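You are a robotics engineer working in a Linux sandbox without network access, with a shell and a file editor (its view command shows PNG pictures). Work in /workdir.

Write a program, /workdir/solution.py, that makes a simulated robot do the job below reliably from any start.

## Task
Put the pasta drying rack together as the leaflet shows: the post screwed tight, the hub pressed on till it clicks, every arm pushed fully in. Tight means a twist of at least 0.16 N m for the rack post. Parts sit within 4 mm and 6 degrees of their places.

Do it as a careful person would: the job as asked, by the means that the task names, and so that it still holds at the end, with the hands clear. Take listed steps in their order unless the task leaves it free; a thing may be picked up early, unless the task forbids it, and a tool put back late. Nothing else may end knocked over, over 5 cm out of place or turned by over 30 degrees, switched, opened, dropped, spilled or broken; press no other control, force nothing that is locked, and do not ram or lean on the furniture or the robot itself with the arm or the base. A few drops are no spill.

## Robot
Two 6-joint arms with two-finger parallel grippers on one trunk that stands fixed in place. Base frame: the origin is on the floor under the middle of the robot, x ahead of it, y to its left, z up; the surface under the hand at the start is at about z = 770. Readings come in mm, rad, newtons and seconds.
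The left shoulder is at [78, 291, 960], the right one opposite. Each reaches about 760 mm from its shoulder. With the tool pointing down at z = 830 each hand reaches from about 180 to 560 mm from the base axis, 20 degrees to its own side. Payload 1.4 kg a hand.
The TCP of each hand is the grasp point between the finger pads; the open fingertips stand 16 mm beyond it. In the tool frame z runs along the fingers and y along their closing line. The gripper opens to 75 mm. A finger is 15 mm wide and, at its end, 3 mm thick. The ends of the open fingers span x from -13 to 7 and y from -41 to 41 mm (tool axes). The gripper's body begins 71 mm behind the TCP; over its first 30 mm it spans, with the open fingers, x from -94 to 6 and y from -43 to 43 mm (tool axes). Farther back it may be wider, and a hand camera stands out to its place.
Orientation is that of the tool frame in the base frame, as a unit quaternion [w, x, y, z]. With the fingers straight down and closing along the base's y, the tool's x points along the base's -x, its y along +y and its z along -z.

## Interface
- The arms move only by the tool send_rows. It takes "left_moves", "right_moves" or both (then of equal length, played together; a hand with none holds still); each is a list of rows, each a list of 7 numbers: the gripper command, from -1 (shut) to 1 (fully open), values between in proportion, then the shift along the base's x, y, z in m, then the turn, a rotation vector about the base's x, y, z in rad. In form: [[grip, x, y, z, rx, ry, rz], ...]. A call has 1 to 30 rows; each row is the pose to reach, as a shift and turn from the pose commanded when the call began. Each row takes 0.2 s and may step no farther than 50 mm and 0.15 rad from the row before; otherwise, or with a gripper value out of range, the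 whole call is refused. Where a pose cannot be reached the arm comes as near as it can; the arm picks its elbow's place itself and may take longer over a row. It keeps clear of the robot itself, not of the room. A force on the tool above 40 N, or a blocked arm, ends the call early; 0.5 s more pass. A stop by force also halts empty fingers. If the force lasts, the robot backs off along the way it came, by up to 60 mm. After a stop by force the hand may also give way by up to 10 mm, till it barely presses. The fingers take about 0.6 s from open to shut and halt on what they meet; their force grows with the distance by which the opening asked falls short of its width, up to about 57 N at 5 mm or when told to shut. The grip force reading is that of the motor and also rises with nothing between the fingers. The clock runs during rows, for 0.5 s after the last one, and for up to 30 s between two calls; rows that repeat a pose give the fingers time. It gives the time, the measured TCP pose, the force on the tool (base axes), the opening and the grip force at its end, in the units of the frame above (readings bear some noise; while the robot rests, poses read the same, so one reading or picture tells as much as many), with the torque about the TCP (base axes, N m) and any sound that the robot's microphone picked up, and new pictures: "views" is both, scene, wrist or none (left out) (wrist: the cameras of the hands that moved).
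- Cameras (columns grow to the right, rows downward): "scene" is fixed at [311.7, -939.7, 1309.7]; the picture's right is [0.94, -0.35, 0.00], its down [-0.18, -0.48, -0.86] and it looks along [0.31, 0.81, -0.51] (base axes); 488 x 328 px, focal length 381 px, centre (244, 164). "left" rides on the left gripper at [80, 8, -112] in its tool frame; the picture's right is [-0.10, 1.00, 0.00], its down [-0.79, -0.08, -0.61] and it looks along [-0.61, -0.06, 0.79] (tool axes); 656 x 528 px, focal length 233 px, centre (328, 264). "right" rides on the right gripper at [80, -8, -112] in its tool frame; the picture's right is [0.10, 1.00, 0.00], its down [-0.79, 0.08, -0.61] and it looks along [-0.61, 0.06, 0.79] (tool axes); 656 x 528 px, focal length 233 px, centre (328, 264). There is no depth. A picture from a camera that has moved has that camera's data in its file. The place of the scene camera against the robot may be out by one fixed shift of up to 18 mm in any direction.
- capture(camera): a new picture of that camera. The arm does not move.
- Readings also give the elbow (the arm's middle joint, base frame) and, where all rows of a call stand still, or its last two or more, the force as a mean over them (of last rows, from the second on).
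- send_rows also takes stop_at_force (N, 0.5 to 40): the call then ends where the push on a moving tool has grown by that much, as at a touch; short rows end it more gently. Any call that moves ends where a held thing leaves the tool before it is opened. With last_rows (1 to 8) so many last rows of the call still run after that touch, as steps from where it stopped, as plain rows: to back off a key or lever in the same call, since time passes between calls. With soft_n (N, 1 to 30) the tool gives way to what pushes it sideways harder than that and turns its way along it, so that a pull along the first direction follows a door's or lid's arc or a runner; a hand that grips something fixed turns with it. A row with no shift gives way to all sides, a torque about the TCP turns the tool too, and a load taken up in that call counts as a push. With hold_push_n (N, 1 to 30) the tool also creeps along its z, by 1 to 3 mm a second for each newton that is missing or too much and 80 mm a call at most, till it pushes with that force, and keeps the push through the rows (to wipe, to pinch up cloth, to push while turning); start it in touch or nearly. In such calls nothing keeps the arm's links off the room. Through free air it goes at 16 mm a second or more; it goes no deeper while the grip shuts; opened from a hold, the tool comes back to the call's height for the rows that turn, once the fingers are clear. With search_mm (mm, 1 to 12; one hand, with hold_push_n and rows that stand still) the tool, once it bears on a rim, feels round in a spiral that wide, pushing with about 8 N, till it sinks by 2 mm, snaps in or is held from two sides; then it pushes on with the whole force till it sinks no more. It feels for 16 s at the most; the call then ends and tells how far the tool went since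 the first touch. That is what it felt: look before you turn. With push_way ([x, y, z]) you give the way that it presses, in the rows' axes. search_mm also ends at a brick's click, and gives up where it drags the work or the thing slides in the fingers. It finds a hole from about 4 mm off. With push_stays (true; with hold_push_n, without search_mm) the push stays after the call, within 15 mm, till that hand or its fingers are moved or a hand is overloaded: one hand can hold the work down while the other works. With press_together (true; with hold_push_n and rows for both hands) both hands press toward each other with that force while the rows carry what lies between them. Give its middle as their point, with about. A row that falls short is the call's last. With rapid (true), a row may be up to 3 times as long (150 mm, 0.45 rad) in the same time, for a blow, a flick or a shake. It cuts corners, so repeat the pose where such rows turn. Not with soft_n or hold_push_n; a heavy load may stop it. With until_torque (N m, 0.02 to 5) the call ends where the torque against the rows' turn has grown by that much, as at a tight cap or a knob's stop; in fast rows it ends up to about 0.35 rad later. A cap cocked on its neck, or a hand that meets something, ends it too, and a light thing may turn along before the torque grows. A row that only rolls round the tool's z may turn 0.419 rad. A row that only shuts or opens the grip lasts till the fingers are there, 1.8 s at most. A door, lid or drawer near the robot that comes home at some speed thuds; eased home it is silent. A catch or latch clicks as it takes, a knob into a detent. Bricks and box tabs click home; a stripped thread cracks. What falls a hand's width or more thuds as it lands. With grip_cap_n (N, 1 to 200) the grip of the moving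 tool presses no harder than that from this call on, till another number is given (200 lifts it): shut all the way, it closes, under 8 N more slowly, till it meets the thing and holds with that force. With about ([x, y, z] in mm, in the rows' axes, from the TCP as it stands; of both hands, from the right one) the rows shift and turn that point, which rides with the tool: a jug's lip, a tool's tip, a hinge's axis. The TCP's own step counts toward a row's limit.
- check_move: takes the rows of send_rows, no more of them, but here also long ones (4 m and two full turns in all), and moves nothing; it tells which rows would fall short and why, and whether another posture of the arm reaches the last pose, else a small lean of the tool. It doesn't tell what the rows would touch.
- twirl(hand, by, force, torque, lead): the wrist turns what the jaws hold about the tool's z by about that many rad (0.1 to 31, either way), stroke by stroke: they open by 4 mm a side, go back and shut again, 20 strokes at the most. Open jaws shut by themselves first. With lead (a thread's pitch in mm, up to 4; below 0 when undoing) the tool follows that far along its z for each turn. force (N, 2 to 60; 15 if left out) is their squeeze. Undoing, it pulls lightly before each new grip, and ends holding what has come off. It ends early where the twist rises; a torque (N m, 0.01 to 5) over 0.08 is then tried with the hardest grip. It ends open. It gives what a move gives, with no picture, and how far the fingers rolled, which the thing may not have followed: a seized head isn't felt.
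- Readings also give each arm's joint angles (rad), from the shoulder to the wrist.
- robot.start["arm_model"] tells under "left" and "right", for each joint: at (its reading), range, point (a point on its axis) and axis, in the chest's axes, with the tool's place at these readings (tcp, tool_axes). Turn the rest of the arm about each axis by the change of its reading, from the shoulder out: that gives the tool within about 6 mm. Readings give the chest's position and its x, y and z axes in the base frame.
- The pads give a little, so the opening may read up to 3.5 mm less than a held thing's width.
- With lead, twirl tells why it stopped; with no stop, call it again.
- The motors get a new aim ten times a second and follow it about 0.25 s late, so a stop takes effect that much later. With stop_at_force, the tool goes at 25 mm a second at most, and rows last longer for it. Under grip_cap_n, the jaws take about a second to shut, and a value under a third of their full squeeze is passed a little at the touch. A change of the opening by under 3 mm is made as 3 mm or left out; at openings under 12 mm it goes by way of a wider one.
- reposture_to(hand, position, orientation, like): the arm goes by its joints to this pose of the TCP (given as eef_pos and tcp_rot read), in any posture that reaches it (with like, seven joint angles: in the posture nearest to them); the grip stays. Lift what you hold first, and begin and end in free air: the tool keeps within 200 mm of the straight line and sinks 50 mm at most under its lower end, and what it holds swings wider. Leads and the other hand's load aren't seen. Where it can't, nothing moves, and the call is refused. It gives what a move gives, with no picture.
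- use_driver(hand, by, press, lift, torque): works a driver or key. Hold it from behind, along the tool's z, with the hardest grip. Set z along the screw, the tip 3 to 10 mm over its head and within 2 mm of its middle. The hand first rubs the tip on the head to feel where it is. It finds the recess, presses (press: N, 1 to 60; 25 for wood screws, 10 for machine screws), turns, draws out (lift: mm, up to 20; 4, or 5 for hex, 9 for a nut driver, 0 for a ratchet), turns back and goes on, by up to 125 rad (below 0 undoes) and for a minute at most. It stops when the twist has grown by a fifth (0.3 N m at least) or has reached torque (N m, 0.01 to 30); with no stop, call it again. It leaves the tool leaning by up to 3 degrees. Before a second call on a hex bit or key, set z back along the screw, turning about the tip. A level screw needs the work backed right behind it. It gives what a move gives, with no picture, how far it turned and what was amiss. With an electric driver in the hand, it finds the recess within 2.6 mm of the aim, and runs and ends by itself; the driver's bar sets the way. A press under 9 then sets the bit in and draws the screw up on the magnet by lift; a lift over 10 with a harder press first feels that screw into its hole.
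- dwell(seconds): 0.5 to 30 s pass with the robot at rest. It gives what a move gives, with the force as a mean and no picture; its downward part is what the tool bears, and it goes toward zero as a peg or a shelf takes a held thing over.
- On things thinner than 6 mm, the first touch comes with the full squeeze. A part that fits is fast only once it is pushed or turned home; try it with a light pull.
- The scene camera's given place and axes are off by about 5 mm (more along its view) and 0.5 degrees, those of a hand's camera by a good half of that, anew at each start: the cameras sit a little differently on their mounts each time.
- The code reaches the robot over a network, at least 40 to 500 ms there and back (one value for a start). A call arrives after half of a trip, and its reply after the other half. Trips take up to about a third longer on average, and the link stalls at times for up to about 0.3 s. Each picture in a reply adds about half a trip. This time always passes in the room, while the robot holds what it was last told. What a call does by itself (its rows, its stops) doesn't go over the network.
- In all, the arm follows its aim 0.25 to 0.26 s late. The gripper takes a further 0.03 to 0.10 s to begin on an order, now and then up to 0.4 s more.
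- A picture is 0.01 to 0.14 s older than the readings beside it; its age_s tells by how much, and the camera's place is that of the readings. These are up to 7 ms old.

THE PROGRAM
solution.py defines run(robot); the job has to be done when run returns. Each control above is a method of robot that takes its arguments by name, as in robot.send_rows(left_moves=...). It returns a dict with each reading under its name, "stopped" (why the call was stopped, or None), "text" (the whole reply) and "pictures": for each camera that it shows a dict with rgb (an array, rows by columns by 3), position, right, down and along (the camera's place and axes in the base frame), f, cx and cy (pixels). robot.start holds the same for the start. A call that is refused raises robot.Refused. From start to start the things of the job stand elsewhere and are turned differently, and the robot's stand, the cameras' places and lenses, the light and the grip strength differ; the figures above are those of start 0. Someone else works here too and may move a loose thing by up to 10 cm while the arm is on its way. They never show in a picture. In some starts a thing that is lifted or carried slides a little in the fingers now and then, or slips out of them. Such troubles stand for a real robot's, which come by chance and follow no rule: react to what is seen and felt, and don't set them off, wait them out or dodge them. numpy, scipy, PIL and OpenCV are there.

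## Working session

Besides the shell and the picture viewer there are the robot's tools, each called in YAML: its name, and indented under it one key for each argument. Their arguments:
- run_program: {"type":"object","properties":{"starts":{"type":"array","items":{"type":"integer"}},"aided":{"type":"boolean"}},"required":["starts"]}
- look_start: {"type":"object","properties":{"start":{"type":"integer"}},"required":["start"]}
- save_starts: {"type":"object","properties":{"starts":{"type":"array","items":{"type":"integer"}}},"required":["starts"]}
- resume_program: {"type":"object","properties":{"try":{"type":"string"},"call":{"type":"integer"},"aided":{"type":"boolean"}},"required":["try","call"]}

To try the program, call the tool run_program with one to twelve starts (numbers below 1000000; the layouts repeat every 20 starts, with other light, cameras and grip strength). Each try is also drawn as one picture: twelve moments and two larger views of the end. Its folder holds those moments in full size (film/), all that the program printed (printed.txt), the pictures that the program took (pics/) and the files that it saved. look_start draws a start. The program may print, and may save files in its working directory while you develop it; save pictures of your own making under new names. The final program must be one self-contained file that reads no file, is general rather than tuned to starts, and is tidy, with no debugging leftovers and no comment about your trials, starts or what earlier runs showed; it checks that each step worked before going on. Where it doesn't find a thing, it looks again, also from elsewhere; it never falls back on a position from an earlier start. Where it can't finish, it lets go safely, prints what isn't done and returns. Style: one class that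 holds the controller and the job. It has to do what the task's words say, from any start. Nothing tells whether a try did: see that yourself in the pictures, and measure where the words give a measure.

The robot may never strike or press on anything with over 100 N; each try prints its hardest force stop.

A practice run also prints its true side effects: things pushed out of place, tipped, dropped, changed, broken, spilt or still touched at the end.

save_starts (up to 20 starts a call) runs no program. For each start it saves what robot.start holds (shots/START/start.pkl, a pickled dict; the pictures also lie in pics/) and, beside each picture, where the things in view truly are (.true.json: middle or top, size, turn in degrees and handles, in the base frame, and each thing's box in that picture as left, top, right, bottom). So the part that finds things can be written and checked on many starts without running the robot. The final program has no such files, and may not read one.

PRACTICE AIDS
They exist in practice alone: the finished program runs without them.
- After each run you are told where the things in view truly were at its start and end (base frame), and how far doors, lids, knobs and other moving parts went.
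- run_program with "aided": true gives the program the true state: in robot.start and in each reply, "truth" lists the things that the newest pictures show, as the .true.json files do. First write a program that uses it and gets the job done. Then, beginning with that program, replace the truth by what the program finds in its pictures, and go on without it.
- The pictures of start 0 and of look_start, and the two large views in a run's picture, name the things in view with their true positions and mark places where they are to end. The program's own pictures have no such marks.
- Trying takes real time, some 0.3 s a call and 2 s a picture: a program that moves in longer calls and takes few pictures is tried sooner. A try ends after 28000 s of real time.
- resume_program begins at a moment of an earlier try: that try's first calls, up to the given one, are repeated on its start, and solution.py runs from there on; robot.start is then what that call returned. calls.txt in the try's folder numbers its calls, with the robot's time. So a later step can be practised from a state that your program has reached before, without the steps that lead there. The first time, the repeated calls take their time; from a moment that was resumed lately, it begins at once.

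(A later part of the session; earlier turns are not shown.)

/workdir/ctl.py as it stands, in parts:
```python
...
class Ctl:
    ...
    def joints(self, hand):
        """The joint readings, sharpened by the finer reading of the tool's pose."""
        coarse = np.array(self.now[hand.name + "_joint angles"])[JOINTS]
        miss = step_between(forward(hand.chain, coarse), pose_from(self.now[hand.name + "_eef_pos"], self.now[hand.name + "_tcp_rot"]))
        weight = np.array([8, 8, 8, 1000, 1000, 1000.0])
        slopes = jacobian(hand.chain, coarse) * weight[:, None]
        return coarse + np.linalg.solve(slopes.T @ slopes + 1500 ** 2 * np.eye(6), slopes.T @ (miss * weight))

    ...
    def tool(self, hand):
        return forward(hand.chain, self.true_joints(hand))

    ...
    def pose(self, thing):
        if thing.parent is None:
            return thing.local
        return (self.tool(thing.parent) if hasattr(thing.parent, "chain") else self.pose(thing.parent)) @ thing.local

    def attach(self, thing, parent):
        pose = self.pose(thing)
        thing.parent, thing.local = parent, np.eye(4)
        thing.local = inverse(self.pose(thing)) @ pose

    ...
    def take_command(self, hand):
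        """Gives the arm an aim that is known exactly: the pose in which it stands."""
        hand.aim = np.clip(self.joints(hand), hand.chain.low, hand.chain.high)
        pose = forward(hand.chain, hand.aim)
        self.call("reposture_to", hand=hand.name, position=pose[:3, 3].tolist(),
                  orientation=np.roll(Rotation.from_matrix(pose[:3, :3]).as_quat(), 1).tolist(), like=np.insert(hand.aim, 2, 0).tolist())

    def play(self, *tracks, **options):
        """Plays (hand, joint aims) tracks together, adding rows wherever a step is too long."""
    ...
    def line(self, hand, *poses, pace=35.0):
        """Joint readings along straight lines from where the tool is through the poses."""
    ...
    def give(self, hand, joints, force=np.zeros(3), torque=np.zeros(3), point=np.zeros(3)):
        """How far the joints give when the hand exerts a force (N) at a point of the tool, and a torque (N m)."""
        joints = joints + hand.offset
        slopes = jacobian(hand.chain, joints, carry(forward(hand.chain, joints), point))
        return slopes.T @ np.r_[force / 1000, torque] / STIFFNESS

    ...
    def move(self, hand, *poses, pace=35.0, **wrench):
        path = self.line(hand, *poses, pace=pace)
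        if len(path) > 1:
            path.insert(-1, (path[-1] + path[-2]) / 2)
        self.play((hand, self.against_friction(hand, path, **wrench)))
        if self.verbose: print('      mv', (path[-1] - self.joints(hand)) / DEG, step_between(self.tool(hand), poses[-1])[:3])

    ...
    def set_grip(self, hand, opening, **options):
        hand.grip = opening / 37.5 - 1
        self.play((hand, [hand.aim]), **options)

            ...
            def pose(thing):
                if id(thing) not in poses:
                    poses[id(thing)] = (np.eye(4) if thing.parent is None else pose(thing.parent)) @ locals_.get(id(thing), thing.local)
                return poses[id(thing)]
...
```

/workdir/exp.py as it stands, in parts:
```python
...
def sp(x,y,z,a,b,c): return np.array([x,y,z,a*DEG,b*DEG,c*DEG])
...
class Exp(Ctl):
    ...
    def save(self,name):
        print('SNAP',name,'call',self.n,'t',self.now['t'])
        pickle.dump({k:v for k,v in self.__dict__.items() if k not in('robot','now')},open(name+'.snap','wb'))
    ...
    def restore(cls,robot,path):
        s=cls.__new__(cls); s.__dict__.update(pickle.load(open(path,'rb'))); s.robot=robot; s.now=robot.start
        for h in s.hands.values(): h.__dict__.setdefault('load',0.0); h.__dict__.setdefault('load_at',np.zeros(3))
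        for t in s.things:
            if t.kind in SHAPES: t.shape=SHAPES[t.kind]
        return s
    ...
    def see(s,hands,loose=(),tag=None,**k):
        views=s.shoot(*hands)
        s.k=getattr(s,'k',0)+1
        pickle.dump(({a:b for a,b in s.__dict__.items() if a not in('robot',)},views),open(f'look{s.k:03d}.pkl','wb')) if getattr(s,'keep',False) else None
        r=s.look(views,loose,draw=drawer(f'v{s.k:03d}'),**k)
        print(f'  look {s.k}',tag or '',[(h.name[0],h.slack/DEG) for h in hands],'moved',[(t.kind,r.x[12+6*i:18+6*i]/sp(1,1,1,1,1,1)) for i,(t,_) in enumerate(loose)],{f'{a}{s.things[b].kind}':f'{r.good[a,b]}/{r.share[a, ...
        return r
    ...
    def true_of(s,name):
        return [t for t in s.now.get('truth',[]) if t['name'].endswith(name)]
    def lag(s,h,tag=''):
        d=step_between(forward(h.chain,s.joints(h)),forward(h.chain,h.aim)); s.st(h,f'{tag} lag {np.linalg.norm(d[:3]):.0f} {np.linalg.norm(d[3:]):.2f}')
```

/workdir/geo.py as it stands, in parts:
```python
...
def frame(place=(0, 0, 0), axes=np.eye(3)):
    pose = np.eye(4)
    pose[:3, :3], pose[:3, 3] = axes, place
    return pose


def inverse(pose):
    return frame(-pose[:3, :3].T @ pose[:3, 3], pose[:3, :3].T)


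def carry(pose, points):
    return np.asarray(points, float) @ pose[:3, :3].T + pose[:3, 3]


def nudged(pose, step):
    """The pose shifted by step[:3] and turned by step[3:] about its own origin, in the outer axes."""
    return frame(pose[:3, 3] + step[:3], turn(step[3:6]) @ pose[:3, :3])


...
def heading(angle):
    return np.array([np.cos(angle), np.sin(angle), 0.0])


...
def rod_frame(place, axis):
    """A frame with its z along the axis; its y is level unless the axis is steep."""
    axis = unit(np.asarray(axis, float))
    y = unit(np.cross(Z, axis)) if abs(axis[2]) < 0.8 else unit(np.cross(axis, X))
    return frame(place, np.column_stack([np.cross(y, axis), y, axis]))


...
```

```bash
cd /workdir && cat ctl.py
```

```text
from parts import *

JOINTS = [0, 1, 3, 4, 5, 6]
STIFFNESS = np.array([80.0, 80.0, 80.0, 11.0, 11.0, 11.0])
DEAD_BAND = np.array([0.45, 1.4, 0.9, 1.0, 0.85, 0.75]) * DEG
GIVE = np.array([0.6, 0.22, 0.25, 0.2, 0.45, 0.25])


def pose_from(position, quaternion):
    return frame(position, Rotation.from_quat(np.roll(quaternion, -1)).as_matrix())


def make_chain(model, chest):
    chain = Record(at=np.array(model["at"])[JOINTS], points=carry(chest, model["point"])[JOINTS],
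                   axes=unit(np.array(model["axis"])[JOINTS]) @ chest[:3, :3].T,
                   tool=chest @ frame(model["tcp"], Rotation.from_matrix(np.transpose(model["tool_axes"])).as_matrix()))
    chain.low, chain.high = (np.array(model["range"])[JOINTS] + [0.03, -0.03]).T
    chain.low[2] = 0.36
    return chain


def links(chain, joints):
    """The tool's pose, and a point and the axis of each joint."""
    moved, points, axes = np.eye(4), [], []
    for point, axis, angle in zip(chain.points, chain.axes, joints - chain.at):
        points.append(carry(moved, point))
        axes.append(moved[:3, :3] @ axis)
        swing = turn(axis * angle)
        moved = moved @ frame(point - swing @ point, swing)
    return moved @ chain.tool, np.array(points), np.array(axes)


def forward(chain, joints):
    return links(chain, joints)[0]


def jacobian(chain, joints, point=None):
    tool, points, axes = links(chain, joints)
    return np.vstack([np.cross(axes, (tool[:3, 3] if point is None else point) - points).T, axes.T])


def solve(chain, pose, seed):
    """The joints nearest to reaching the pose, and by how many mm they miss it."""
    joints, weight = np.clip(seed, chain.low, chain.high), np.array([1, 1, 1, 200, 200, 200.0])
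    for _ in range(50):
        miss = step_between(forward(chain, joints), pose) * weight
        slopes = jacobian(chain, joints) * weight[:, None]
        pull = slopes.T @ miss
        slopes[:, ((joints <= chain.low) & (pull < 0)) | ((joints >= chain.high) & (pull > 0))] = 0
        step = np.linalg.solve(slopes.T @ slopes + 50 * np.eye(6), slopes.T @ miss)
        if np.abs(step).max() < 2e-5:
            break
        joints = np.clip(joints + step * min(1.0, 0.3 / np.abs(step).max()), chain.low, chain.high)
    return joints, float(np.linalg.norm(miss))


class Ctl:
    def __init__(self, robot):
        self.robot, self.now = robot, robot.start
        chest = frame(self.now["chest position"], Rotation.from_matrix(np.transpose(self.now["chest axes"])).as_matrix())
        self.hands = {}
        for name in ("left", "right"):
            hand = Record(name=name, chain=make_chain(robot.start["arm_model"][name], chest), offset=np.zeros(6), slack=np.zeros(6),
                          load=0.0, load_at=np.zeros(3), grip=1.0, aim=None)
            hand.mount = inverse(pose_from(self.now[name + "_eef_pos"], self.now[name + "_tcp_rot"])) @ make_view(self.now["pictures"][name]).pose
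            self.hands[name] = hand
        self.left, self.right = self.hands["left"], self.hands["right"]
        self.things, self.sounds = [], ""

    # ------------------------------------------------------------ readings

    def call(self, control, **arguments):
        self.now = getattr(self.robot, control)(**arguments)
        return self.now

    def joints(self, hand):
        """The joint readings, sharpened by the finer reading of the tool's pose."""
        coarse = np.array(self.now[hand.name + "_joint angles"])[JOINTS]
        miss = step_between(forward(hand.chain, coarse), pose_from(self.now[hand.name + "_eef_pos"], self.now[hand.name + "_tcp_rot"]))
        weight = np.array([8, 8, 8, 1000, 1000, 1000.0])
        slopes = jacobian(hand.chain, coarse) * weight[:, None]
        return coarse + np.linalg.solve(slopes.T @ slopes + 1500 ** 2 * np.eye(6), slopes.T @ (miss * weight))

    def true_joints(self, hand):
        return self.joints(hand) + hand.offset + hand.slack

    def tool(self, hand):
        return forward(hand.chain, self.true_joints(hand))

    def gap(self, hand):
        return self.now[hand.name + "_finger_gap"]

    def strain(self, hand):
        """How far each joint stands from its aim."""
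        return hand.aim - self.joints(hand)

    def pose(self, thing):
        if thing.parent is None:
            return thing.local
        return (self.tool(thing.parent) if hasattr(thing.parent, "chain") else self.pose(thing.parent)) @ thing.local

    def attach(self, thing, parent):
        pose = self.pose(thing)
        thing.parent, thing.local = parent, np.eye(4)
        thing.local = inverse(self.pose(thing)) @ pose

    # ------------------------------------------------------------ moves

    def take_command(self, hand):
        """Gives the arm an aim that is known exactly: the pose in which it stands."""
        hand.aim = np.clip(self.joints(hand), hand.chain.low, hand.chain.high)
        pose = forward(hand.chain, hand.aim)
        self.call("reposture_to", hand=hand.name, position=pose[:3, 3].tolist(),
                  orientation=np.roll(Rotation.from_matrix(pose[:3, :3]).as_quat(), 1).tolist(), like=np.insert(hand.aim, 2, 0).tolist())

    def play(self, *tracks, **options):
        """Plays (hand, joint aims) tracks together, adding rows wherever a step is too long."""
        count = max(len(aims) for _, aims in tracks)
        tracks = [(hand, np.clip([hand.aim, *aims, *[aims[-1]] * (count - len(aims))], hand.chain.low, hand.chain.high)) for hand, aims in tracks]
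        times = []
        for k in range(count):
            steps = [step_between(forward(hand.chain, aims[k]), forward(hand.chain, aims[k + 1])) for hand, aims in tracks]
            pieces = int(max(max(np.linalg.norm(s[:3]) / 44, np.linalg.norm(s[3:]) / 0.135) for s in steps)) + 1
            times += list(k + np.arange(1, pieces + 1) / pieces)
        for first in range(0, len(times), 30):
            moves = {}
            for hand, aims in tracks:
                start = forward(hand.chain, hand.aim)
                rows = np.array([np.interp(times[first:first + 30], np.arange(count + 1), column) for column in aims.T]).T
                moves[hand.name + "_moves"] = [[hand.grip, *(step_between(start, forward(hand.chain, row)) * [.001, .001, .001, 1, 1, 1]).tolist()] for row in rows]
                hand.aim = rows[-1]
            self.call("send_rows", **moves, **options)

    def line(self, hand, *poses, pace=35.0):
        """Joint readings along straight lines from where the tool is through the poses."""
        joints, path = self.true_joints(hand), []
        start = forward(hand.chain, joints)
        for pose in poses:
            step = step_between(start, pose)
            count = int(max(np.linalg.norm(step[:3]), 270 * np.linalg.norm(step[3:])) / pace) + 1
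            for share in np.arange(1, count + 1) / count:
                joints, miss = solve(hand.chain, nudged(start, step * share), joints)
                path.append(joints - hand.offset - hand.slack)
            start = pose
            if miss > 3:
                raise RuntimeError(f'UNREACHABLE {hand.name} {miss} {joints} {pose[:3, 3]}')
        return path

    def give(self, hand, joints, force=np.zeros(3), torque=np.zeros(3), point=np.zeros(3)):
        """How far the joints give when the hand exerts a force (N) at a point of the tool, and a torque (N m)."""
        joints = joints + hand.offset
        slopes = jacobian(hand.chain, joints, carry(forward(hand.chain, joints), point))
        return slopes.T @ np.r_[force / 1000, torque] / STIFFNESS

    def neutral(self, hand, joints):
        """The aim at which the joints would rest there without friction."""
        return joints + self.give(hand, joints, Z * hand.load, point=hand.load_at)

    def against_friction(self, hand, path, **wrench):
        """Aims that lead each moving joint by its dead band, and let it rest at the end."""
        reached, lead, aims = self.joints(hand), np.zeros(6), []
        for joints in path:
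            moving = np.abs(joints - reached) > 0.15 * DEG
            lead = np.where(moving, np.sign(joints - reached), lead)
            reached = np.where(moving, joints, reached)
            aims.append(self.neutral(hand, joints) + lead * DEAD_BAND + self.give(hand, joints, **wrench))
        return aims + [aims[-1]] * 2 + [self.neutral(hand, path[-1])]

    def move(self, hand, *poses, pace=35.0, **wrench):
        path = self.line(hand, *poses, pace=pace)
        if len(path) > 1:
            path.insert(-1, (path[-1] + path[-2]) / 2)
        self.play((hand, self.against_friction(hand, path, **wrench)))
        if self.verbose: print('      mv', (path[-1] - self.joints(hand)) / DEG, step_between(self.tool(hand), poses[-1])[:3])

    def land(self, hand, goal, way, fix, beyond=0.0, rows=4, run_up=15.0):
        """Runs up to the goal pose and beyond it along the way, with every joint sliding, so that friction acts alike each time."""
        back, there, past = (solve(hand.chain, nudged(goal, np.r_[way * d, 0, 0, 0]), self.true_joints(hand))[0] - hand.offset - hand.slack
                             for d in (-run_up, 0, beyond))
        side = np.where(np.abs(there - back) > 0.3 * DEG, np.sign(there - back), 1.0)
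        back = there - side * np.maximum(np.abs(there - back), [0.8 * DEG] * 3 + [1.6 * DEG] * 3)
        start = self.joints(hand)
        aims = [self.neutral(hand, start + (back - start) * share) + np.sign(back - start) * DEAD_BAND + fix for share in (0.5, 1, 1, 1)]
        path = [back + (there - back) * k / rows for k in range(rows + 1)] + [(there + past) / 2, past, past]
        self.play((hand, aims + [self.neutral(hand, joints) + side * DEAD_BAND + fix for joints in path]))
        return past - self.joints(hand)

    def servo(self, hand, point, goal, within=0.5, weight=np.eye(3), tries=6):
        """Brings a point that rides with the tool to the goal by leaning on all joints at once, each within its friction."""
        eager, last = 1.0, None
        for _ in range(tries + 1):
            place = carry(self.tool(hand), point)
            miss = weight @ (goal - place)
            if self.verbose: print('      servo', goal - place, self.strain(hand) / DEG, eager)
            if np.linalg.norm(miss) < within or _ == tries:
                return np.linalg.norm(miss) < within
            if last is not None:
                left = miss @ last / (last @ last)
                eager = min(3.0, eager * 1.7) if left > 0.6 else 1.0
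            last = miss
            slopes = weight @ jacobian(hand.chain, self.true_joints(hand), place)[:3] * GIVE * DEAD_BAND
            lean = eager * slopes.T @ np.linalg.solve(slopes @ slopes.T + 0.02 * np.eye(len(miss)), miss)
            rest = self.neutral(hand, self.joints(hand))
            self.play((hand, [rest + np.clip(hand.aim - rest + DEAD_BAND * lean / max(1.0, np.abs(lean).max()), -2.6 * DEG, 2.6 * DEG)]))

    def set_grip(self, hand, opening, **options):
        hand.grip = opening / 37.5 - 1
        self.play((hand, [hand.aim]), **options)

    # ------------------------------------------------------------ seeing

    def shoot(self, *hands):
        self.play(*[(hand, [hand.aim]) for hand in hands], views="wrist")
        views = [make_view(self.now["pictures"][hand.name]) for hand in hands]
        for hand, view in zip(hands, views):
            view.hand = hand
            view.joints = {other.name: self.joints(other) for other in self.hands.values()}
            view.grippers = {other.name: gripper_shape(self.gap(other)) for other in self.hands.values()}
        return views

    def calibrate_mount(self, hand, views):
        def scene(x):
            return [(view, [(FINGERS, inverse(nudged(hand.mount, x)))], 1) for view in views]
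        result = fit(scene, [2.5, 2.5, 2.5, 0.004, 0.004, 0.004], (14, 10, 7, 5, 3, 2))
        hand.mount = nudged(hand.mount, result.x)
        return result

    def look(self, views, loose=(), widths=(8, 5, 3, 2, 2), play=0.6 * DEG, draw=None):
        """Fits the hands and the loose (thing, spread) pairs to pictures taken in one and the same state."""
        hands = list(self.hands.values())
        things = self.things

        def place(x):
            poses = {id(hand): forward(hand.chain, views[0].joints[hand.name] + hand.offset + x[6 * k:6 * k + 6]) for k, hand in enumerate(hands)}
            locals_ = {id(thing): nudged(thing.local, x[12 + 6 * k:18 + 6 * k]) for k, (thing, _) in enumerate(loose)}

            def pose(thing):
                if id(thing) not in poses:
                    poses[id(thing)] = (np.eye(4) if thing.parent is None else pose(thing.parent)) @ locals_.get(id(thing), thing.local)
                return poses[id(thing)]
            return pose

        def scene(x):
            pose, shots = place(x), []
            for view in views:
                back = inverse(pose(view.hand) @ view.hand.mount)
                shots.append((view, [(thing.shape, back @ pose(thing)) for thing in things]
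                              + [(view.grippers[hand.name], back @ pose(hand)) for hand in hands], len(things)))
            return shots

        spread = np.concatenate([np.full(12, play)] + [np.maximum(spread, 1e-6) for _, spread in loose])
        start = np.concatenate([hand.slack for hand in hands] + [np.zeros(6 * len(loose))])
        result = fit(scene, spread, widths, start, draw)
        for k, hand in enumerate(hands):
            hand.slack = result.x[6 * k:6 * k + 6]
        for k, (thing, _) in enumerate(loose):
            thing.local = nudged(thing.local, result.x[12 + 6 * k:18 + 6 * k])
        return result
```

```bash
cd /workdir && cat exp.py dbg.py z.py solution.py
```

```text
"""development subclass: logging, truth start, state snapshots for resume"""
from ctl import *
from dbg import drawer
import pickle,os,glob
np.set_printoptions(precision=2,suppress=True,linewidth=220)
STD=('stops so far','t:','left_','right_','chest','left joints','right joints')
BOARD=Record(pieces=[],solids=[],edges=[line_edge(np.array(a,float),np.array(b,float),8) for a,b in [((410,-540,777.7),(410,260,777.7)),((730,-540,777.7),(730,260,777.7)),((430,-560,777.7),(710,-560,777.7)),((430,280,777.7),(710,280,777.7))]])
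def sp(x,y,z,a,b,c): return np.array([x,y,z,a*DEG,b*DEG,c*DEG])
def T(p,yaw,pitch,roll=0): return tool_frame(np.array(p,float),yaw*DEG,pitch*DEG,roll*DEG)
class Exp(Ctl):
    n=0; verbose=False; strict=True
    def call(self,control,**a):
        o=super().call(control,**a)
        self.n+=1
        extra=[l for l in o['text'].split('\n') if not l.startswith(STD)]
        if control=='capture': extra=[]
        if extra or o['stopped']: print(f'  [{self.n}] t={o["t"]}',control,o['stopped'],extra)
        if control=='send_rows' and ('out of reach' in o['text'] or o['stopped']) and self.strict: raise RuntimeError('desync')
        return o
    def save(self,name):
        print('SNAP',name,'call',self.n,'t',self.now['t'])
        pickle.dump({k:v for k,v in self.__dict__.items() if k not in('robot','now')},open(name+'.snap','wb'))
    @classmethod
    def restore(cls,robot,path):
        s=cls.__new__(cls); s.__dict__.update(pickle.load(open(path,'rb'))); s.robot=robot; s.now=robot.start
        for h in s.hands.values(): h.__dict__.setdefault('load',0.0); h.__dict__.setdefault('load_at',np.zeros(3))
        for t in s.things:
            if t.kind in SHAPES: t.shape=SHAPES[t.kind]
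        return s
    def nominal(s):
        mk=lambda kind,pose,shape=None:Record(kind=kind,shape=shape or SHAPES[kind],local=pose,parent=None)
        s.arms=[mk('arm',rod_frame([520,y,793],X)) for y in (-526,-481,-436,-391,109,154,199,244)]
        s.post=mk('post',rod_frame([445.2,-327,800.8],X)); s.foot=mk('foot',frame([638.1,-140,779.3])); s.hub=mk('hub',frame([510,32,779.3]))
        s.things=[s.foot,s.post,s.hub,*s.arms,mk('board',np.eye(4),BOARD)]
    def see(s,hands,loose=(),tag=None,**k):
        views=s.shoot(*hands)
        s.k=getattr(s,'k',0)+1
        pickle.dump(({a:b for a,b in s.__dict__.items() if a not in('robot',)},views),open(f'look{s.k:03d}.pkl','wb')) if getattr(s,'keep',False) else None
        r=s.look(views,loose,draw=drawer(f'v{s.k:03d}'),**k)
        print(f'  look {s.k}',tag or '',[(h.name[0],h.slack/DEG) for h in hands],'moved',[(t.kind,r.x[12+6*i:18+6*i]/sp(1,1,1,1,1,1)) for i,(t,_) in enumerate(loose)],{f'{a}{s.things[b].kind}':f'{r.good[a,b]}/{r.share[a,b]:.1f}' for a,b in r.good if b<3 or any(s.things[b] is t for t,_ in loose)})
        return r
    def truth(s,*names):
        for t in s.now.get('truth',[]):
            if any(t['name'].endswith(n) for n in names) and not (t['name']=='rack arm' and t['centre'][2]==793): print('     TRUE',t['name'],t['centre'],t['yaw'],t['tilt'],t['foot_top_z'])
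    def st(s,h,tag=''):
        P=s.tool(h); print(f'  [{s.n}]',tag,h.name[0],P[:3,3],'z',P[:3,2],'strain',s.strain(h)/DEG,'F',s.now[h.name+'_wrist_force'],'gap',s.gap(h))
    def quick_survey(s):
        s.nominal()
        for h,poses in ((s.right,[T([500,-350,900],0,75),T([520,-180,900],10,70)]),(s.left,[T([470,150,900],-10,75),T([500,20,900],-30,65)])):
            s.take_command(h); offs=[]
            for i,P in enumerate(poses):
                s.move(h,P)
                if i==0: r=s.calibrate_mount(h,s.shoot(h)); print('mount',r.x[:3],r.share)
                s.see([h],widths=(20,14,10,8,5,3,2,2),play=3*DEG); offs.append(h.slack.copy())
            h.offset=np.mean(offs,0); h.slack=h.slack-h.offset
            s.move(h,T([400,-330,920],0,70) if h is s.right else T([400,150,920],-20,70))
    def lookfrom(s,h,cam,yaw,pitch,roll=0):
        P=T([0,0,0],yaw,pitch,roll); P[:3,3]=np.array(cam)-P[:3,:3]@h.mount[:3,3]; s.move(h,P)
    def scene(s,*n):
        s.play((s.right,[s.right.aim]),views='scene'); s.truth(*n)
    def true_of(s,name):
        return [t for t in s.now.get('truth',[]) if t['name'].endswith(name)]
    def lag(s,h,tag=''):
        d=step_between(forward(h.chain,s.joints(h)),forward(h.chain,h.aim)); s.st(h,f'{tag} lag {np.linalg.norm(d[:3]):.0f} {np.linalg.norm(d[3:]):.2f}')
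from vis import *
import json,pickle
from PIL import Image
np.set_printoptions(precision=2,suppress=True,linewidth=200)
def load_pic(path):
    p=json.load(open(path[:-4]+'.json')); p['rgb']=np.array(Image.open(path).convert('RGB')); return p
def drawer(name,S=2,crop=False):
    def draw(shots,marks,agree):
        for i,(view,bodies,count) in enumerate(shots):
            im=cv2.resize(view.rgb.astype(np.uint8),None,fx=S,fy=S,interpolation=cv2.INTER_CUBIC); al=[]
            for m,a in zip(marks,agree):
                if m[0]!=i: continue
                uv=project(view,carry(bodies[m[1]][1],m[2])); al.append(uv)
                for p,g in zip(uv,a): cv2.circle(im,tuple(((p+0.5)*S*16-8).astype(int).tolist()),12,(0,0,255) if g else (255,0,0),-1,cv2.LINE_AA,4)
            if crop and al:
                al=np.vstack(al); lo=np.maximum(al.min(0)-20,0)*S; hi=(al.max(0)+20)*S; im=im[int(lo[1]):int(hi[1]),int(lo[0]):int(hi[0])]
            Image.fromarray(im).save(f'{name}_{i}.png')
    return draw
#!/usr/bin/env python3
# z.py out.png file[:x0,y0,x1,y1[:scale]] ... : tiles crops in rows of at most 1400 px
import sys
from PIL import Image
ims=[]
for a in sys.argv[2:]:
    p=a.split(':'); im=Image.open(sorted(__import__("glob").glob(p[0]))[-1]).convert('RGB')
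    if len(p)>1 and p[1]: im=im.crop(tuple(map(int,p[1].split(','))))
    if len(p)>2: s=float(p[2]); im=im.resize((int(im.width*s),int(im.height*s)),Image.BICUBIC)
    ims.append(im)
x=y=h=W=0;pos=[]
for im in ims:
    if x+im.width>1400 and x: x=0;y+=h;h=0
    pos.append((x,y));x+=im.width;h=max(h,im.height);W=max(W,x)
o=Image.new('RGB',(W,y+h))
for im,p in zip(ims,pos):o.paste(im,p)
o.save(sys.argv[1])
import sys; sys.path.insert(0,'/workdir')
from exp import *
import time
def run(robot):
    s=Exp.restore(robot,'/workdir/runs/021_start0/ready.snap'); R,L=s.right,s.left; s.keep=True; s.k=0; s.verbose=False
    a=s.arms[3]; R.load=0.1
    s.play((L,[s.joints(L)]))
    hole=lambda:s.pose(s.hub)@rod_frame(heading(np.pi)*40+Z*13.65,X)
    def aim(d): return hole()@frame(Z*(d-77.5))@inverse(a.local)
    def tip(): P=inverse(hole())@s.pose(a); return f'tip {carry(P,[0,0,77.5])} tilt {P[:2,2]/DEG}'
    def look(w=1):
        s.see([R,L],[(a,w*sp(.5,.5,.5,.5,.5,.5)),(s.foot,sp(1,1,0,0,0,1))],widths=(12,8,5,3,2) if w>1 else (6,3,2)); print('   ',tip())
        print('     TRUE',[(t['centre'],t['yaw'],t['tilt']) for t in s.true_of('rack arm') if t['centre'][2]>900],[(t['centre'],t['yaw'],t['tilt']) for t in s.true_of('hub')])
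    way=hole()[:3,2]; print(way)
    s.move(R,aim(-35)); look(2); fix=np.zeros(6)
    short=s.land(R,aim(-10),way,fix); fix+=short; print(short/DEG,tip()); look()
    short=s.land(R,aim(-4),way,fix); fix+=0.5*short; print(short/DEG,tip()); look()
    s.save('before')
    for k in range(4):
        short=s.land(R,aim(-2),way,fix,beyond=10); print(short/DEG,tip()); look()
        if carry(inverse(hole())@s.pose(a),[0,0,77.5])[2]>3: break
    s.save('in')
    ql=s.joints(L); tp=carry(a.local,[0,0,77.5])
    for f in (0,2,4,6,8,10,11.5):
      for rep in range(2):
        d=carry(inverse(hole())@s.pose(a),[0,0,77.5])[2]
        q=s.line(R,aim(d+3))[-1]
        s.play((R,[q+fix+s.give(R,q,way*f,point=tp)]*2),(L,[ql+s.give(L,ql,-way*f*.8)]*2)); print(f,tip()); s.lag(R); s.lag(L)
        if 'heard' in s.now['text']: break
      if 'heard' in s.now['text']: break
    look()
    s.play((R,[s.joints(R)]*3),(L,[ql]*3)); look()
    s.save('pressed')
```

```bash
cd /workdir && ls shots/0 shots/0/pics && cat shots/0/pics/000_scene.true.json | head -c 5000; echo; cat start0/pics/000_scene.json
```

```text
shots/0:
pics
start.pkl

shots/0/pics:
000_left.json
000_left.png
000_left.true.json
000_right.json
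000_right.png
000_right.true.json
000_scene.json
000_scene.png
000_scene.true.json
{"time_s": 0.0, "things": [{"name": "rack arm", "centre": [520.0, 109.0, 793.0], "size": [12.0, 12.0, 155.0], "yaw": -90.0, "tilt": 90, "foot_top_z": [786.0, 800.0], "box": [161, 129, 212, 141]}, {"name": "rack arm", "centre": [520.0, -391.0, 793.0], "size": [12.0, 12.0, 155.0], "yaw": -90.0, "tilt": 90, "foot_top_z": [786.0, 800.0], "box": [207, 228, 282, 252]}, {"name": "rack arm", "centre": [520.0, 154.0, 793.0], "size": [12.0, 12.0, 155.0], "yaw": -90.0, "tilt": 90, "foot_top_z": [786.0, 800.0], "box": [159, 124, 208, 135]}, {"name": "rack arm", "centre": [520.0, -436.0, 793.0], "size": [12.0, 12.0, 155.0], "yaw": -90.0, "tilt": 90, "foot_top_z": [786.0, 800.0], "box": [214, 242, 292, 268]}, {"name": "rack arm", "centre": [520.0, 199.0, 793.0], "size": [12.0, 12.0, 155.0], "yaw": -90.0, "tilt": 90, "foot_top_z": [786.0, 800.0], "box": [156, 118, 205, 129]}, {"name": "rack arm", "centre": [520.0, -481.0, 793.0], "size": [12.0, 12.0, 155.0], "yaw": -90.0, "tilt": 90, "foot_top_z": [786.0, 800.0], "box": [221, 257, 304, 287]}, {"name": "rack arm", "centre": [520.0, 244.0, 793.0], "size": [12.0, 12.0, 155.0], "yaw": -90.0, "tilt": 90, "foot_top_z": [786.0, 800.0], "box": [154, 113, 201, 123]}, {"name": "rack arm", "centre": [520.0, -526.0, 793.0], "size": [12.0, 12.0, 155.0], "yaw": -90.0, "tilt": 90, "foot_top_z": [786.0, 800.0], "box": [229, 275, 316, 307]}, {"name": "rack post", "centre": [553.0, -327.0, 801.0], "size": [28.0, 28.0, 215.0], "yaw": -90.0, "tilt": 90, "foot_top_z": [785.0, 817.0], "box": [198, 199, 296, 232]}, {"name": "rack hub", "centre": [510.0, 32.0, 806.0], "size": [80.0, 80.0, 55.0], "yaw": -90.0, "tilt": 0, "foot_top_z": [779.0, 834.0], "box": [175, 133, 205, 158]}]}
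{"position": [311.7, -939.7, 1309.7], "right": [0.9351, -0.3545, 0.0], "down": [-0.1803, -0.4755, -0.8611], "along": [0.3052, 0.8051, -0.5085], "f": 381.3, "cx": 244.0, "cy": 164.0, "age_s": 0.105}
```

View /workdir/start0/pics/000_scene.png

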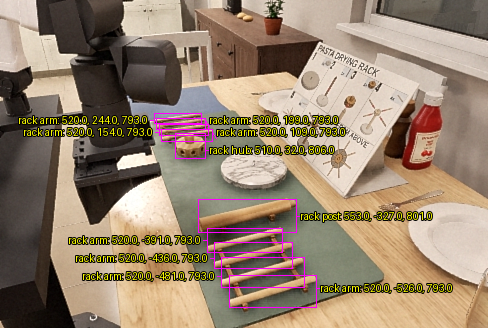

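```bash
cd /workdir && ls runs/022_start0 runs/022_start0/film runs/022_start0/pics | head -80
```

```text
runs/022_start0:
before.snap
calls.txt
film
film.png
in.snap
look001.pkl
look002.pkl
look003.pkl
look004.pkl
look005.pkl
look006.pkl
look007.pkl
look008.pkl
look009.pkl
pics
pressed.snap
printed.txt
solution.py
v001_0.png
v001_1.png
v002_0.png
v002_1.png
v003_0.png
v003_1.png
v004_0.png
v004_1.png
v005_0.png
v005_1.png
v006_0.png
v006_1.png
v007_0.png
v007_1.png
v008_0.png
v008_1.png
v009_0.png
v009_1.png

runs/022_start0/film:
00_405s.png
01_405s.png
02_429s.png
03_429s.png
04_453s.png
05_453s.png
06_478s.png
07_478s.png
08_504s.png
09_504s.png
10_516s.png
11_516s.png

runs/022_start0/pics:
260_left.json
260_left.png
260_right.json
260_right.png
264_left.json
264_left.png
264_right.json
264_right.png
266_left.json
266_left.png
266_right.json
266_right.png
268_left.json
268_left.png
268_right.json
268_right.png
270_left.json
270_left.png
270_right.json
270_right.png
273_left.json
273_left.png
273_right.json
273_right.png
275_left.json
275_left.png
275_right.json
```

```bash
cd /workdir && python3 z.py tmp/a.png runs/022_start0/v009_0.png::0.53 runs/022_start0/v009_1.png::0.53 runs/022_start0/film/11_516s.png && ls runs/022_start0/pics | tail -8
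```

```text
293_left.json
293_left.png
293_right.json
293_right.png
295_left.json
295_left.png
295_right.json
295_right.png
```

View /workdir/tmp/a.png

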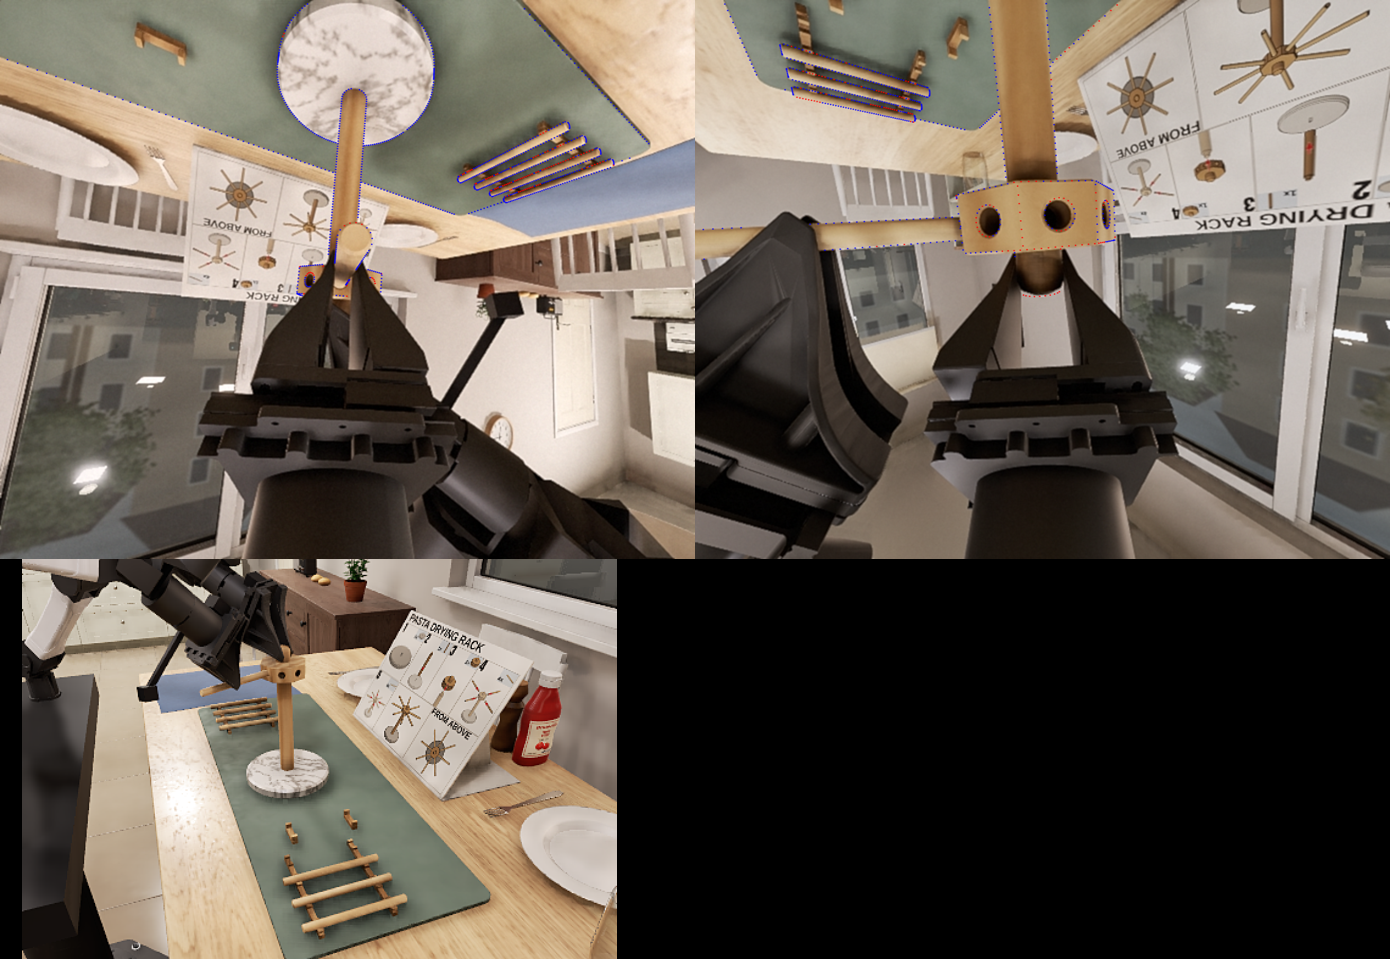

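View /workdir/runs/022_start0/film.png

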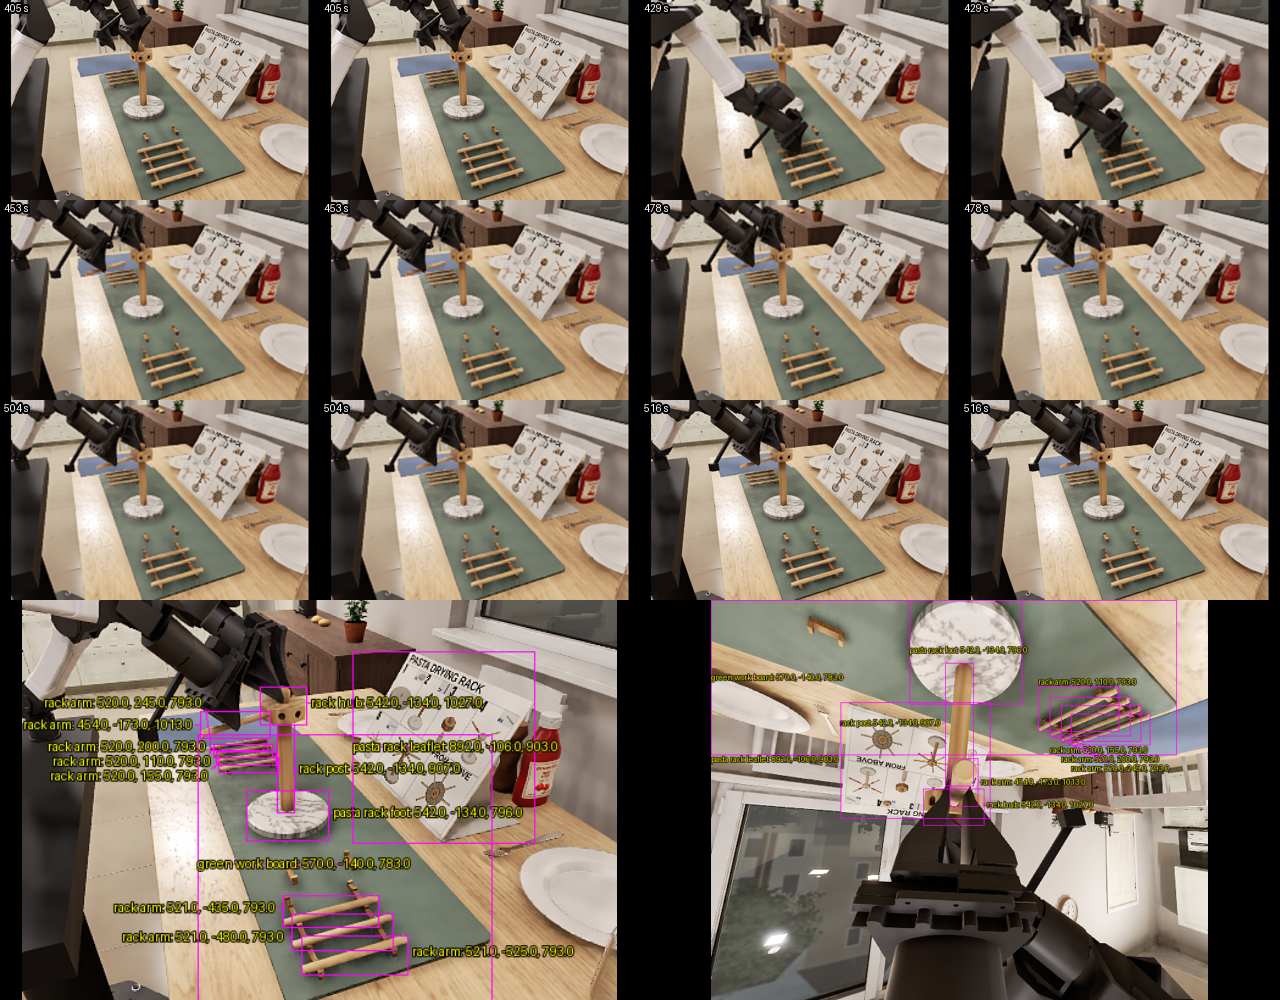

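```bash
cd /workdir && cat > solution.py <<'EOF'
import sys; sys.path.insert(0,'/workdir')
from exp import *
import time
def run(robot):
    s=Exp.restore(robot,'/workdir/runs/022_start0/pressed.snap'); R,L=s.right,s.left; s.keep=False; s.k=0; s.verbose=False
    a=s.arms[3]; s.strict=False
    hole=lambda:s.pose(s.hub)@rod_frame(heading(np.pi)*40+Z*13.65,X)
    def aim(d): return hole()@frame(Z*(d-77.5))@inverse(a.local)
    def tip(): P=inverse(hole())@s.pose(a); return f'tip {carry(P,[0,0,77.5])} tilt {P[:2,2]/DEG}'
    def look(w=1):
        s.see([R,L],[(a,w*sp(.5,.5,.5,.5,.5,.5)),(s.foot,sp(1,1,0,0,0,1))],widths=(12,8,5,3,2) if w>1 else (6,3,2)); print('   ',tip())
        print('     TRUE',[(t['centre'],t['yaw'],t['tilt']) for t in s.true_of('rack arm') if t['centre'][2]>900],[(t['centre'],t['yaw'],t['tilt']) for t in s.true_of('hub')])
    way=hole()[:3,2]; print(way)
    ql=s.joints(L); tp=carry(a.local,[0,0,77.5])
    for f in (-3,-6,-8,-10,-11.5):
        q=s.joints(R)
        s.play((R,[q+s.give(R,q,way*f,point=tp)]*3),(L,[ql+s.give(L,ql,-way*f*.8)]*3)); print(f,tip()); s.lag(R); s.lag(L)
        if carry(inverse(hole())@s.pose(a),[0,0,77.5])[2]<12: break
    s.play((R,[s.joints(R)]*3),(L,[ql]*3)); look()
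    for f in (6,10,12,13):
      for rep in range(2):
        d=carry(inverse(hole())@s.pose(a),[0,0,77.5])[2]
        q=s.line(R,aim(d+1))[-1]
        s.play((R,[q+s.give(R,q,way*f,point=tp)]*2),(L,[ql+s.give(L,ql,-way*f*.8)]*2)); print(f,tip()); s.lag(R); s.lag(L)
        if s.now['stopped']: break
      if s.now['stopped']: break
    s.take_command(R); s.take_command(L); look()
    s.set_grip(R,50); s.attach(a,s.hub)
    P=s.tool(R); s.move(R,nudged(P,np.r_[-P[:3,2]*60,0,0,0])); look()
    s.save('released')
EOF
```

```text
(no output)
```

resume_program:
  try: "022_start0"
  call: 238
  aided: true

```text
start 0: the program crashed; ended at 536 s after 15 calls; force stops 0; side effects: pasta hub is still touched; pasta arm1 is still touched; picture: runs/023_start0/film.png
truly, at the start (base frame, mm): rack arm middle [520.0, 109.0, 793.0], turned -90.0 degrees; rack arm middle [520.0, -391.0, 793.0], turned -90.0 degrees; rack arm middle [520.0, 154.0, 793.0], turned -90.0 degrees; rack arm middle [520.0, -436.0, 793.0], turned -90.0 degrees; rack arm middle [520.0, 199.0, 793.0], turned -90.0 degrees; rack arm middle [520.0, -481.0, 793.0], turned -90.0 degrees; rack arm middle [520.0, 244.0, 793.0], turned -90.0 degrees; rack arm middle [520.0, -526.0, 793.0], turned -90.0 degrees; rack post middle [553.0, -327.0, 801.0], turned -90.0 degrees; rack hub middle [510.0, 32.0, 806.0], turned -90.0 degrees
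truly, at the end (base frame, mm): rack arm middle [520.0, 110.0, 793.0], turned -90.0 degrees; rack arm middle [447.0, -176.0, 1006.0], turned -65.0 degrees; rack arm middle [520.0, 155.0, 793.0], turned -90.0 degrees; rack arm middle [521.0, -435.0, 793.0], turned -90.0 degrees; rack arm middle [520.0, 200.0, 793.0], turned -90.0 degrees; rack arm middle [521.0, -480.0, 793.0], turned -90.0 degrees; rack arm middle [520.0, 245.0, 793.0], turned -90.0 degrees; rack arm middle [521.0, -525.0, 793.0], turned -90.0 degrees; rack post middle [542.0, -135.0, 907.0], turned 76.0 degrees; rack hub middle [542.0, -135.0, 1027.0], turned -110.0 degrees; pasta rack foot middle [542.0, -134.0, 796.0], turned 54.0 degrees; green work board middle [570.0, -140.0, 783.0], turned -90.0 degrees; pasta rack leaflet middle [892.0, -106.0, 903.0], turned -90.0 degrees
.4, -1.8, -4.2] gap 10.6
  [249]  lag 63 0.19 l [ 534.13 -138.3  1040.41] z [ 0.58 -0.67 -0.47] strain [ 3.45 -0.04 -0.1   3.69 -7.1   1.96] F [6.4, 4.5, -0.3] gap 26.4
12 tip [ 7.19 -0.1  13.  ] tilt [ 0.62 -0.2 ]
  [250]  lag 70 0.26 r [ 428.04 -184.82 1008.84] z [ 0.65  0.28 -0.71] strain [  0.22  -0.    -2.51 -12.12  -1.21  -0.18] F [-8.1, -3.6, -4.2] gap 10.6
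  [250]  lag 63 0.19 l [ 534.07 -138.33 1040.41] z [ 0.58 -0.67 -0.47] strain [ 3.44 -0.04 -0.1   3.68 -7.14  1.95] F [7.0, 3.2, 0.9] gap 26.4
13 tip [ 7.17  0.01 13.4 ] tilt [ 0.56 -0.19]
  [251]  lag 76 0.28 r [ 428.37 -184.58 1008.77] z [ 0.65  0.28 -0.71] strain [  0.25   0.11  -2.79 -13.08  -1.27  -0.18] F [-10.1, -2.9, -5.0] gap 10.6
  [251]  lag 68 0.20 l [ 533.55 -138.41 1040.48] z [ 0.58 -0.67 -0.47] strain [ 3.75  0.03 -0.19  3.97 -7.73  2.15] F [9.2, 2.7, 1.1] gap 26.4
13 tip [ 7.18  0.01 13.91] tilt [ 0.54 -0.18]
  [252]  lag 76 0.28 r [ 428.84 -184.39 1008.71] z [ 0.65  0.28 -0.71] strain [  0.25   0.11  -2.82 -13.02  -1.26  -0.17] F [-10.5, -4.1, -5.0] gap 10.6
  [252]  lag 68 0.20 l [ 533.52 -138.45 1040.48] z [ 0.58 -0.67 -0.47] strain [ 3.74  0.03 -0.19  3.97 -7.74  2.15] F [8.8, 2.2, 2.0] gap 26.4
Traceback (most recent call last):
  File "solution.py", line 27, in run
    s.take_command(R); s.take_command(L); look()
    ~~~~~~~~~~~~~~^^^
  File "/workdir/ctl.py", line 113, in take_command
    self.call("reposture_to", hand=hand.name, position=pose[:3, 3].tolist(),
    ~~~~~~~~~^^^^^^^^^^^^^^^^^^^^^^^^^^^^^^^^^^^^^^^^^^^^^^^^^^^^^^^^^^^^^^^
  File "/workdir/exp.py", line 13, in call
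    o=super().call(control,**a)
  File "/workdir/ctl.py", line 73, in call
    self.now = getattr(self.robot, control)(**arguments)
               ~~~~~~~~~~~~~~~~~~~~~~~~~~~~^^^^^^^^^^^^^
Refused: it found no way there; nothing moved
```

```bash
cd /workdir && cat runs/023_start0/printed.txt | head -50
```

```text
[0.92 0.4  0.  ]
-3 tip [ 0.62 -1.88 19.43] tilt [ 0.29 -0.12]
  [239]  lag 15 0.05 r [ 434.62 -183.53 1014.79] z [ 0.65  0.28 -0.7 ] strain [ 0.07 -0.1   0.46  2.76  0.25 -0.  ] F [1.6, 1.7, -0.2] gap 10.6
  [239]  lag 16 0.05 l [ 541.32 -131.21 1039.93] z [ 0.6  -0.65 -0.47] strain [-0.92  0.07 -0.1  -0.76  1.69 -0.51] F [3.4, -4.9, 3.7] gap 26.4
-6 tip [ 1.35 -2.36 18.74] tilt [ 0.45 -0.21]
  [240]  lag 32 0.12 r [ 434.14 -184.1  1014.35] z [ 0.65  0.28 -0.71] strain [-0.19 -0.18  0.89  6.19  0.33  0.02] F [1.4, 0.7, 0.8] gap 10.6
  [240]  lag 33 0.09 l [ 542.6  -130.56 1039.57] z [ 0.6  -0.65 -0.47] strain [-1.86 -0.03  0.05 -1.67  3.44 -0.95] F [-3.1, -3.2, 0.1] gap 26.4
-8 tip [ 2.16 -2.27 14.84] tilt [ 1.04 -0.22]
  [241]  lag 41 0.16 r [ 430.55 -185.54 1014.54] z [ 0.64  0.28 -0.71] strain [-0.22  0.13  1.23  7.5   0.59  0.09] F [3.5, 1.8, 1.7] gap 10.6
  [241]  lag 44 0.13 l [ 542.93 -130.09 1039.3 ] z [ 0.6  -0.65 -0.47] strain [-2.49  0.09 -0.23 -2.06  4.69 -1.31] F [0.2, -6.5, 3.6] gap 26.4
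-10 tip [13.44 -2.23  1.96] tilt [ 4.17 -0.49]
  [242]  lag 41 0.15 r [ 418.92 -190.04 1008.53] z [ 0.61  0.26 -0.75] strain [-0.26 -0.06  1.55  7.32  0.51 -0.02] F [3.8, 0.7, 1.8] gap 10.6
  [242]  lag 55 0.16 l [ 543.95 -129.56 1039.2 ] z [ 0.6  -0.64 -0.47] strain [-3.09  0.   -0.07 -2.68  5.86 -1.73] F [-6.4, -3.8, 1.2] gap 26.4
  look 1  [('r', array([ 0.15, -0.39, -0.38,  0.56,  0.12, -0.13])), ('l', array([ 0.52,  0.21,  0.48, -0.  ,  0.16, -0.28]))] moved [('arm', array([ 0.02, -0.03,  0.05,  0.01,  0.01,  0.01])), ('foot', array([-0.01, -0.3 ,  0.  , -0.  ,  0.  ,  0.11]))] {'0foot': '183/1.0', '0post': '96/0.9', '0hub': '23/0.7', '0arm': '43/0.7', '1post': '53/1.0', '1hub': '114/0.7', '1arm': '5/0.1'}
    tip [11.34 -0.87  3.14] tilt [ 3.79 -0.44]
     TRUE [([438.0, -179.0, 1008.0], -66.0, 87)] [([542.0, -134.0, 1027.0], -110.0, 0)]
6 tip [ 8.92 -1.9  10.16] tilt [ 1.06 -0.43]
  [245]  lag 34 0.14 r [ 426.03 -187.23 1007.85] z [ 0.64  0.28 -0.71] strain [ 0.02 -1.97 -0.04 -6.01 -1.01 -0.3 ] F [4.4, 2.3, 0.2] gap 10.6
  [245]  lag 30 0.09 l [ 536.43 -136.43 1040.13] z [ 0.58 -0.66 -0.47] strain [ 1.64 -0.01 -0.15  2.03 -3.48  0.92] F [5.5, -1.4, 3.6] gap 26.4
6 tip [ 9.   -0.7  10.72] tilt [ 1.06 -0.29]
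  [246]  lag 38 0.14 r [ 426.17 -186.12 1007.77] z [ 0.64  0.28 -0.71] strain [ 0.05 -0.55 -1.31 -6.19 -0.89 -0.17] F [-1.4, -1.3, -2.9] gap 10.6
  [246]  lag 30 0.09 l [ 536.19 -136.38 1040.18] z [ 0.58 -0.66 -0.47] strain [ 1.63  0.05 -0.23  2.03 -3.48  0.91] F [6.7, -2.0, 3.2] gap 26.4
10 tip [ 8.14 -0.2  11.44] tilt [ 0.87 -0.29]
  [247]  lag 60 0.22 r [ 426.61 -185.39 1008.33] z [ 0.65  0.28 -0.71] strain [  0.1   -0.29  -2.   -10.25  -1.2   -0.25] F [-5.8, -1.7, -5.2] gap 10.6
  [247]  lag 52 0.16 l [ 534.78 -137.75 1040.36] z [ 0.58 -0.67 -0.47] strain [ 2.84 -0.02 -0.13  3.14 -5.88  1.63] F [7.7, 0.4, 2.6] gap 26.4
10 tip [ 8.1  -0.63 11.78] tilt [ 0.84 -0.32]
  [248]  lag 60 0.22 r [ 427.06 -185.6  1008.3 ] z [ 0.65  0.28 -0.71] strain [  0.16  -0.19  -2.11 -10.21  -1.18  -0.22] F [-7.0, -1.8, -4.3] gap 10.6
  [248]  lag 52 0.16 l [ 534.79 -137.78 1040.36] z [ 0.58 -0.66 -0.47] strain [ 2.83 -0.02 -0.13  3.15 -5.92  1.61] F [7.2, 1.0, 2.8] gap 26.4
12 tip [ 7.42 -0.56 12.41] tilt [ 0.71 -0.23]
  [249]  lag 70 0.26 r [ 427.67 -185.43 1008.77] z [ 0.65  0.28 -0.71] strain [  0.26  -0.09  -2.41 -12.23  -1.24  -0.13] F [-7.4, -1.8, -4.2] gap 10.6
  [249]  lag 63 0.19 l [ 534.13 -138.3  1040.41] z [ 0.58 -0.67 -0.47] strain [ 3.45 -0.04 -0.1   3.69 -7.1   1.96] F [6.4, 4.5, -0.3] gap 26.4
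12 tip [ 7.19 -0.1  13.  ] tilt [ 0.62 -0.2 ]
  [250]  lag 70 0.26 r [ 428.04 -184.82 1008.84] z [ 0.65  0.28 -0.71] strain [  0.22  -0.    -2.51 -12.12  -1.21  -0.18] F [-8.1, -3.6, -4.2] gap 10.6
  [250]  lag 63 0.19 l [ 534.07 -138.33 1040.41] z [ 0.58 -0.67 -0.47] strain [ 3.44 -0.04 -0.1   3.68 -7.14  1.95] F [7.0, 3.2, 0.9] gap 26.4
13 tip [ 7.17  0.01 13.4 ] tilt [ 0.56 -0.19]
  [251]  lag 76 0.28 r [ 428.37 -184.58 1008.77] z [ 0.65  0.28 -0.71] strain [  0.25   0.11  -2.79 -13.08  -1.27  -0.18] F [-10.1, -2.9, -5.0] gap 10.6
  [251]  lag 68 0.20 l [ 533.55 -138.41 1040.48] z [ 0.58 -0.67 -0.47] strain [ 3.75  0.03 -0.19  3.97 -7.73  2.15] F [9.2, 2.7, 1.1] gap 26.4
13 tip [ 7.18  0.01 13.91] tilt [ 0.54 -0.18]
  [252]  lag 76 0.28 r [ 428.84 -184.39 1008.71] z [ 0.65  0.28 -0.71] strain [  0.25   0.11  -2.82 -13.02  -1.26  -0.17] F [-10.5, -4.1, -5.0] gap 10.6
  [252]  lag 68 0.20 l [ 533.52 -138.45 1040.48] z [ 0.58 -0.67 -0.47] strain [ 3.74  0.03 -0.19  3.97 -7.74  2.15] F [8.8, 2.2, 2.0] gap 26.4
Traceback (most recent call last):
  File "solution.py", line 27, in run
    s.take_command(R); s.take_command(L); look()
    ~~~~~~~~~~~~~~^^^
  File "/workdir/ctl.py", line 113, in take_command
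    self.call("reposture_to", hand=hand.name, position=pose[:3, 3].tolist(),
```

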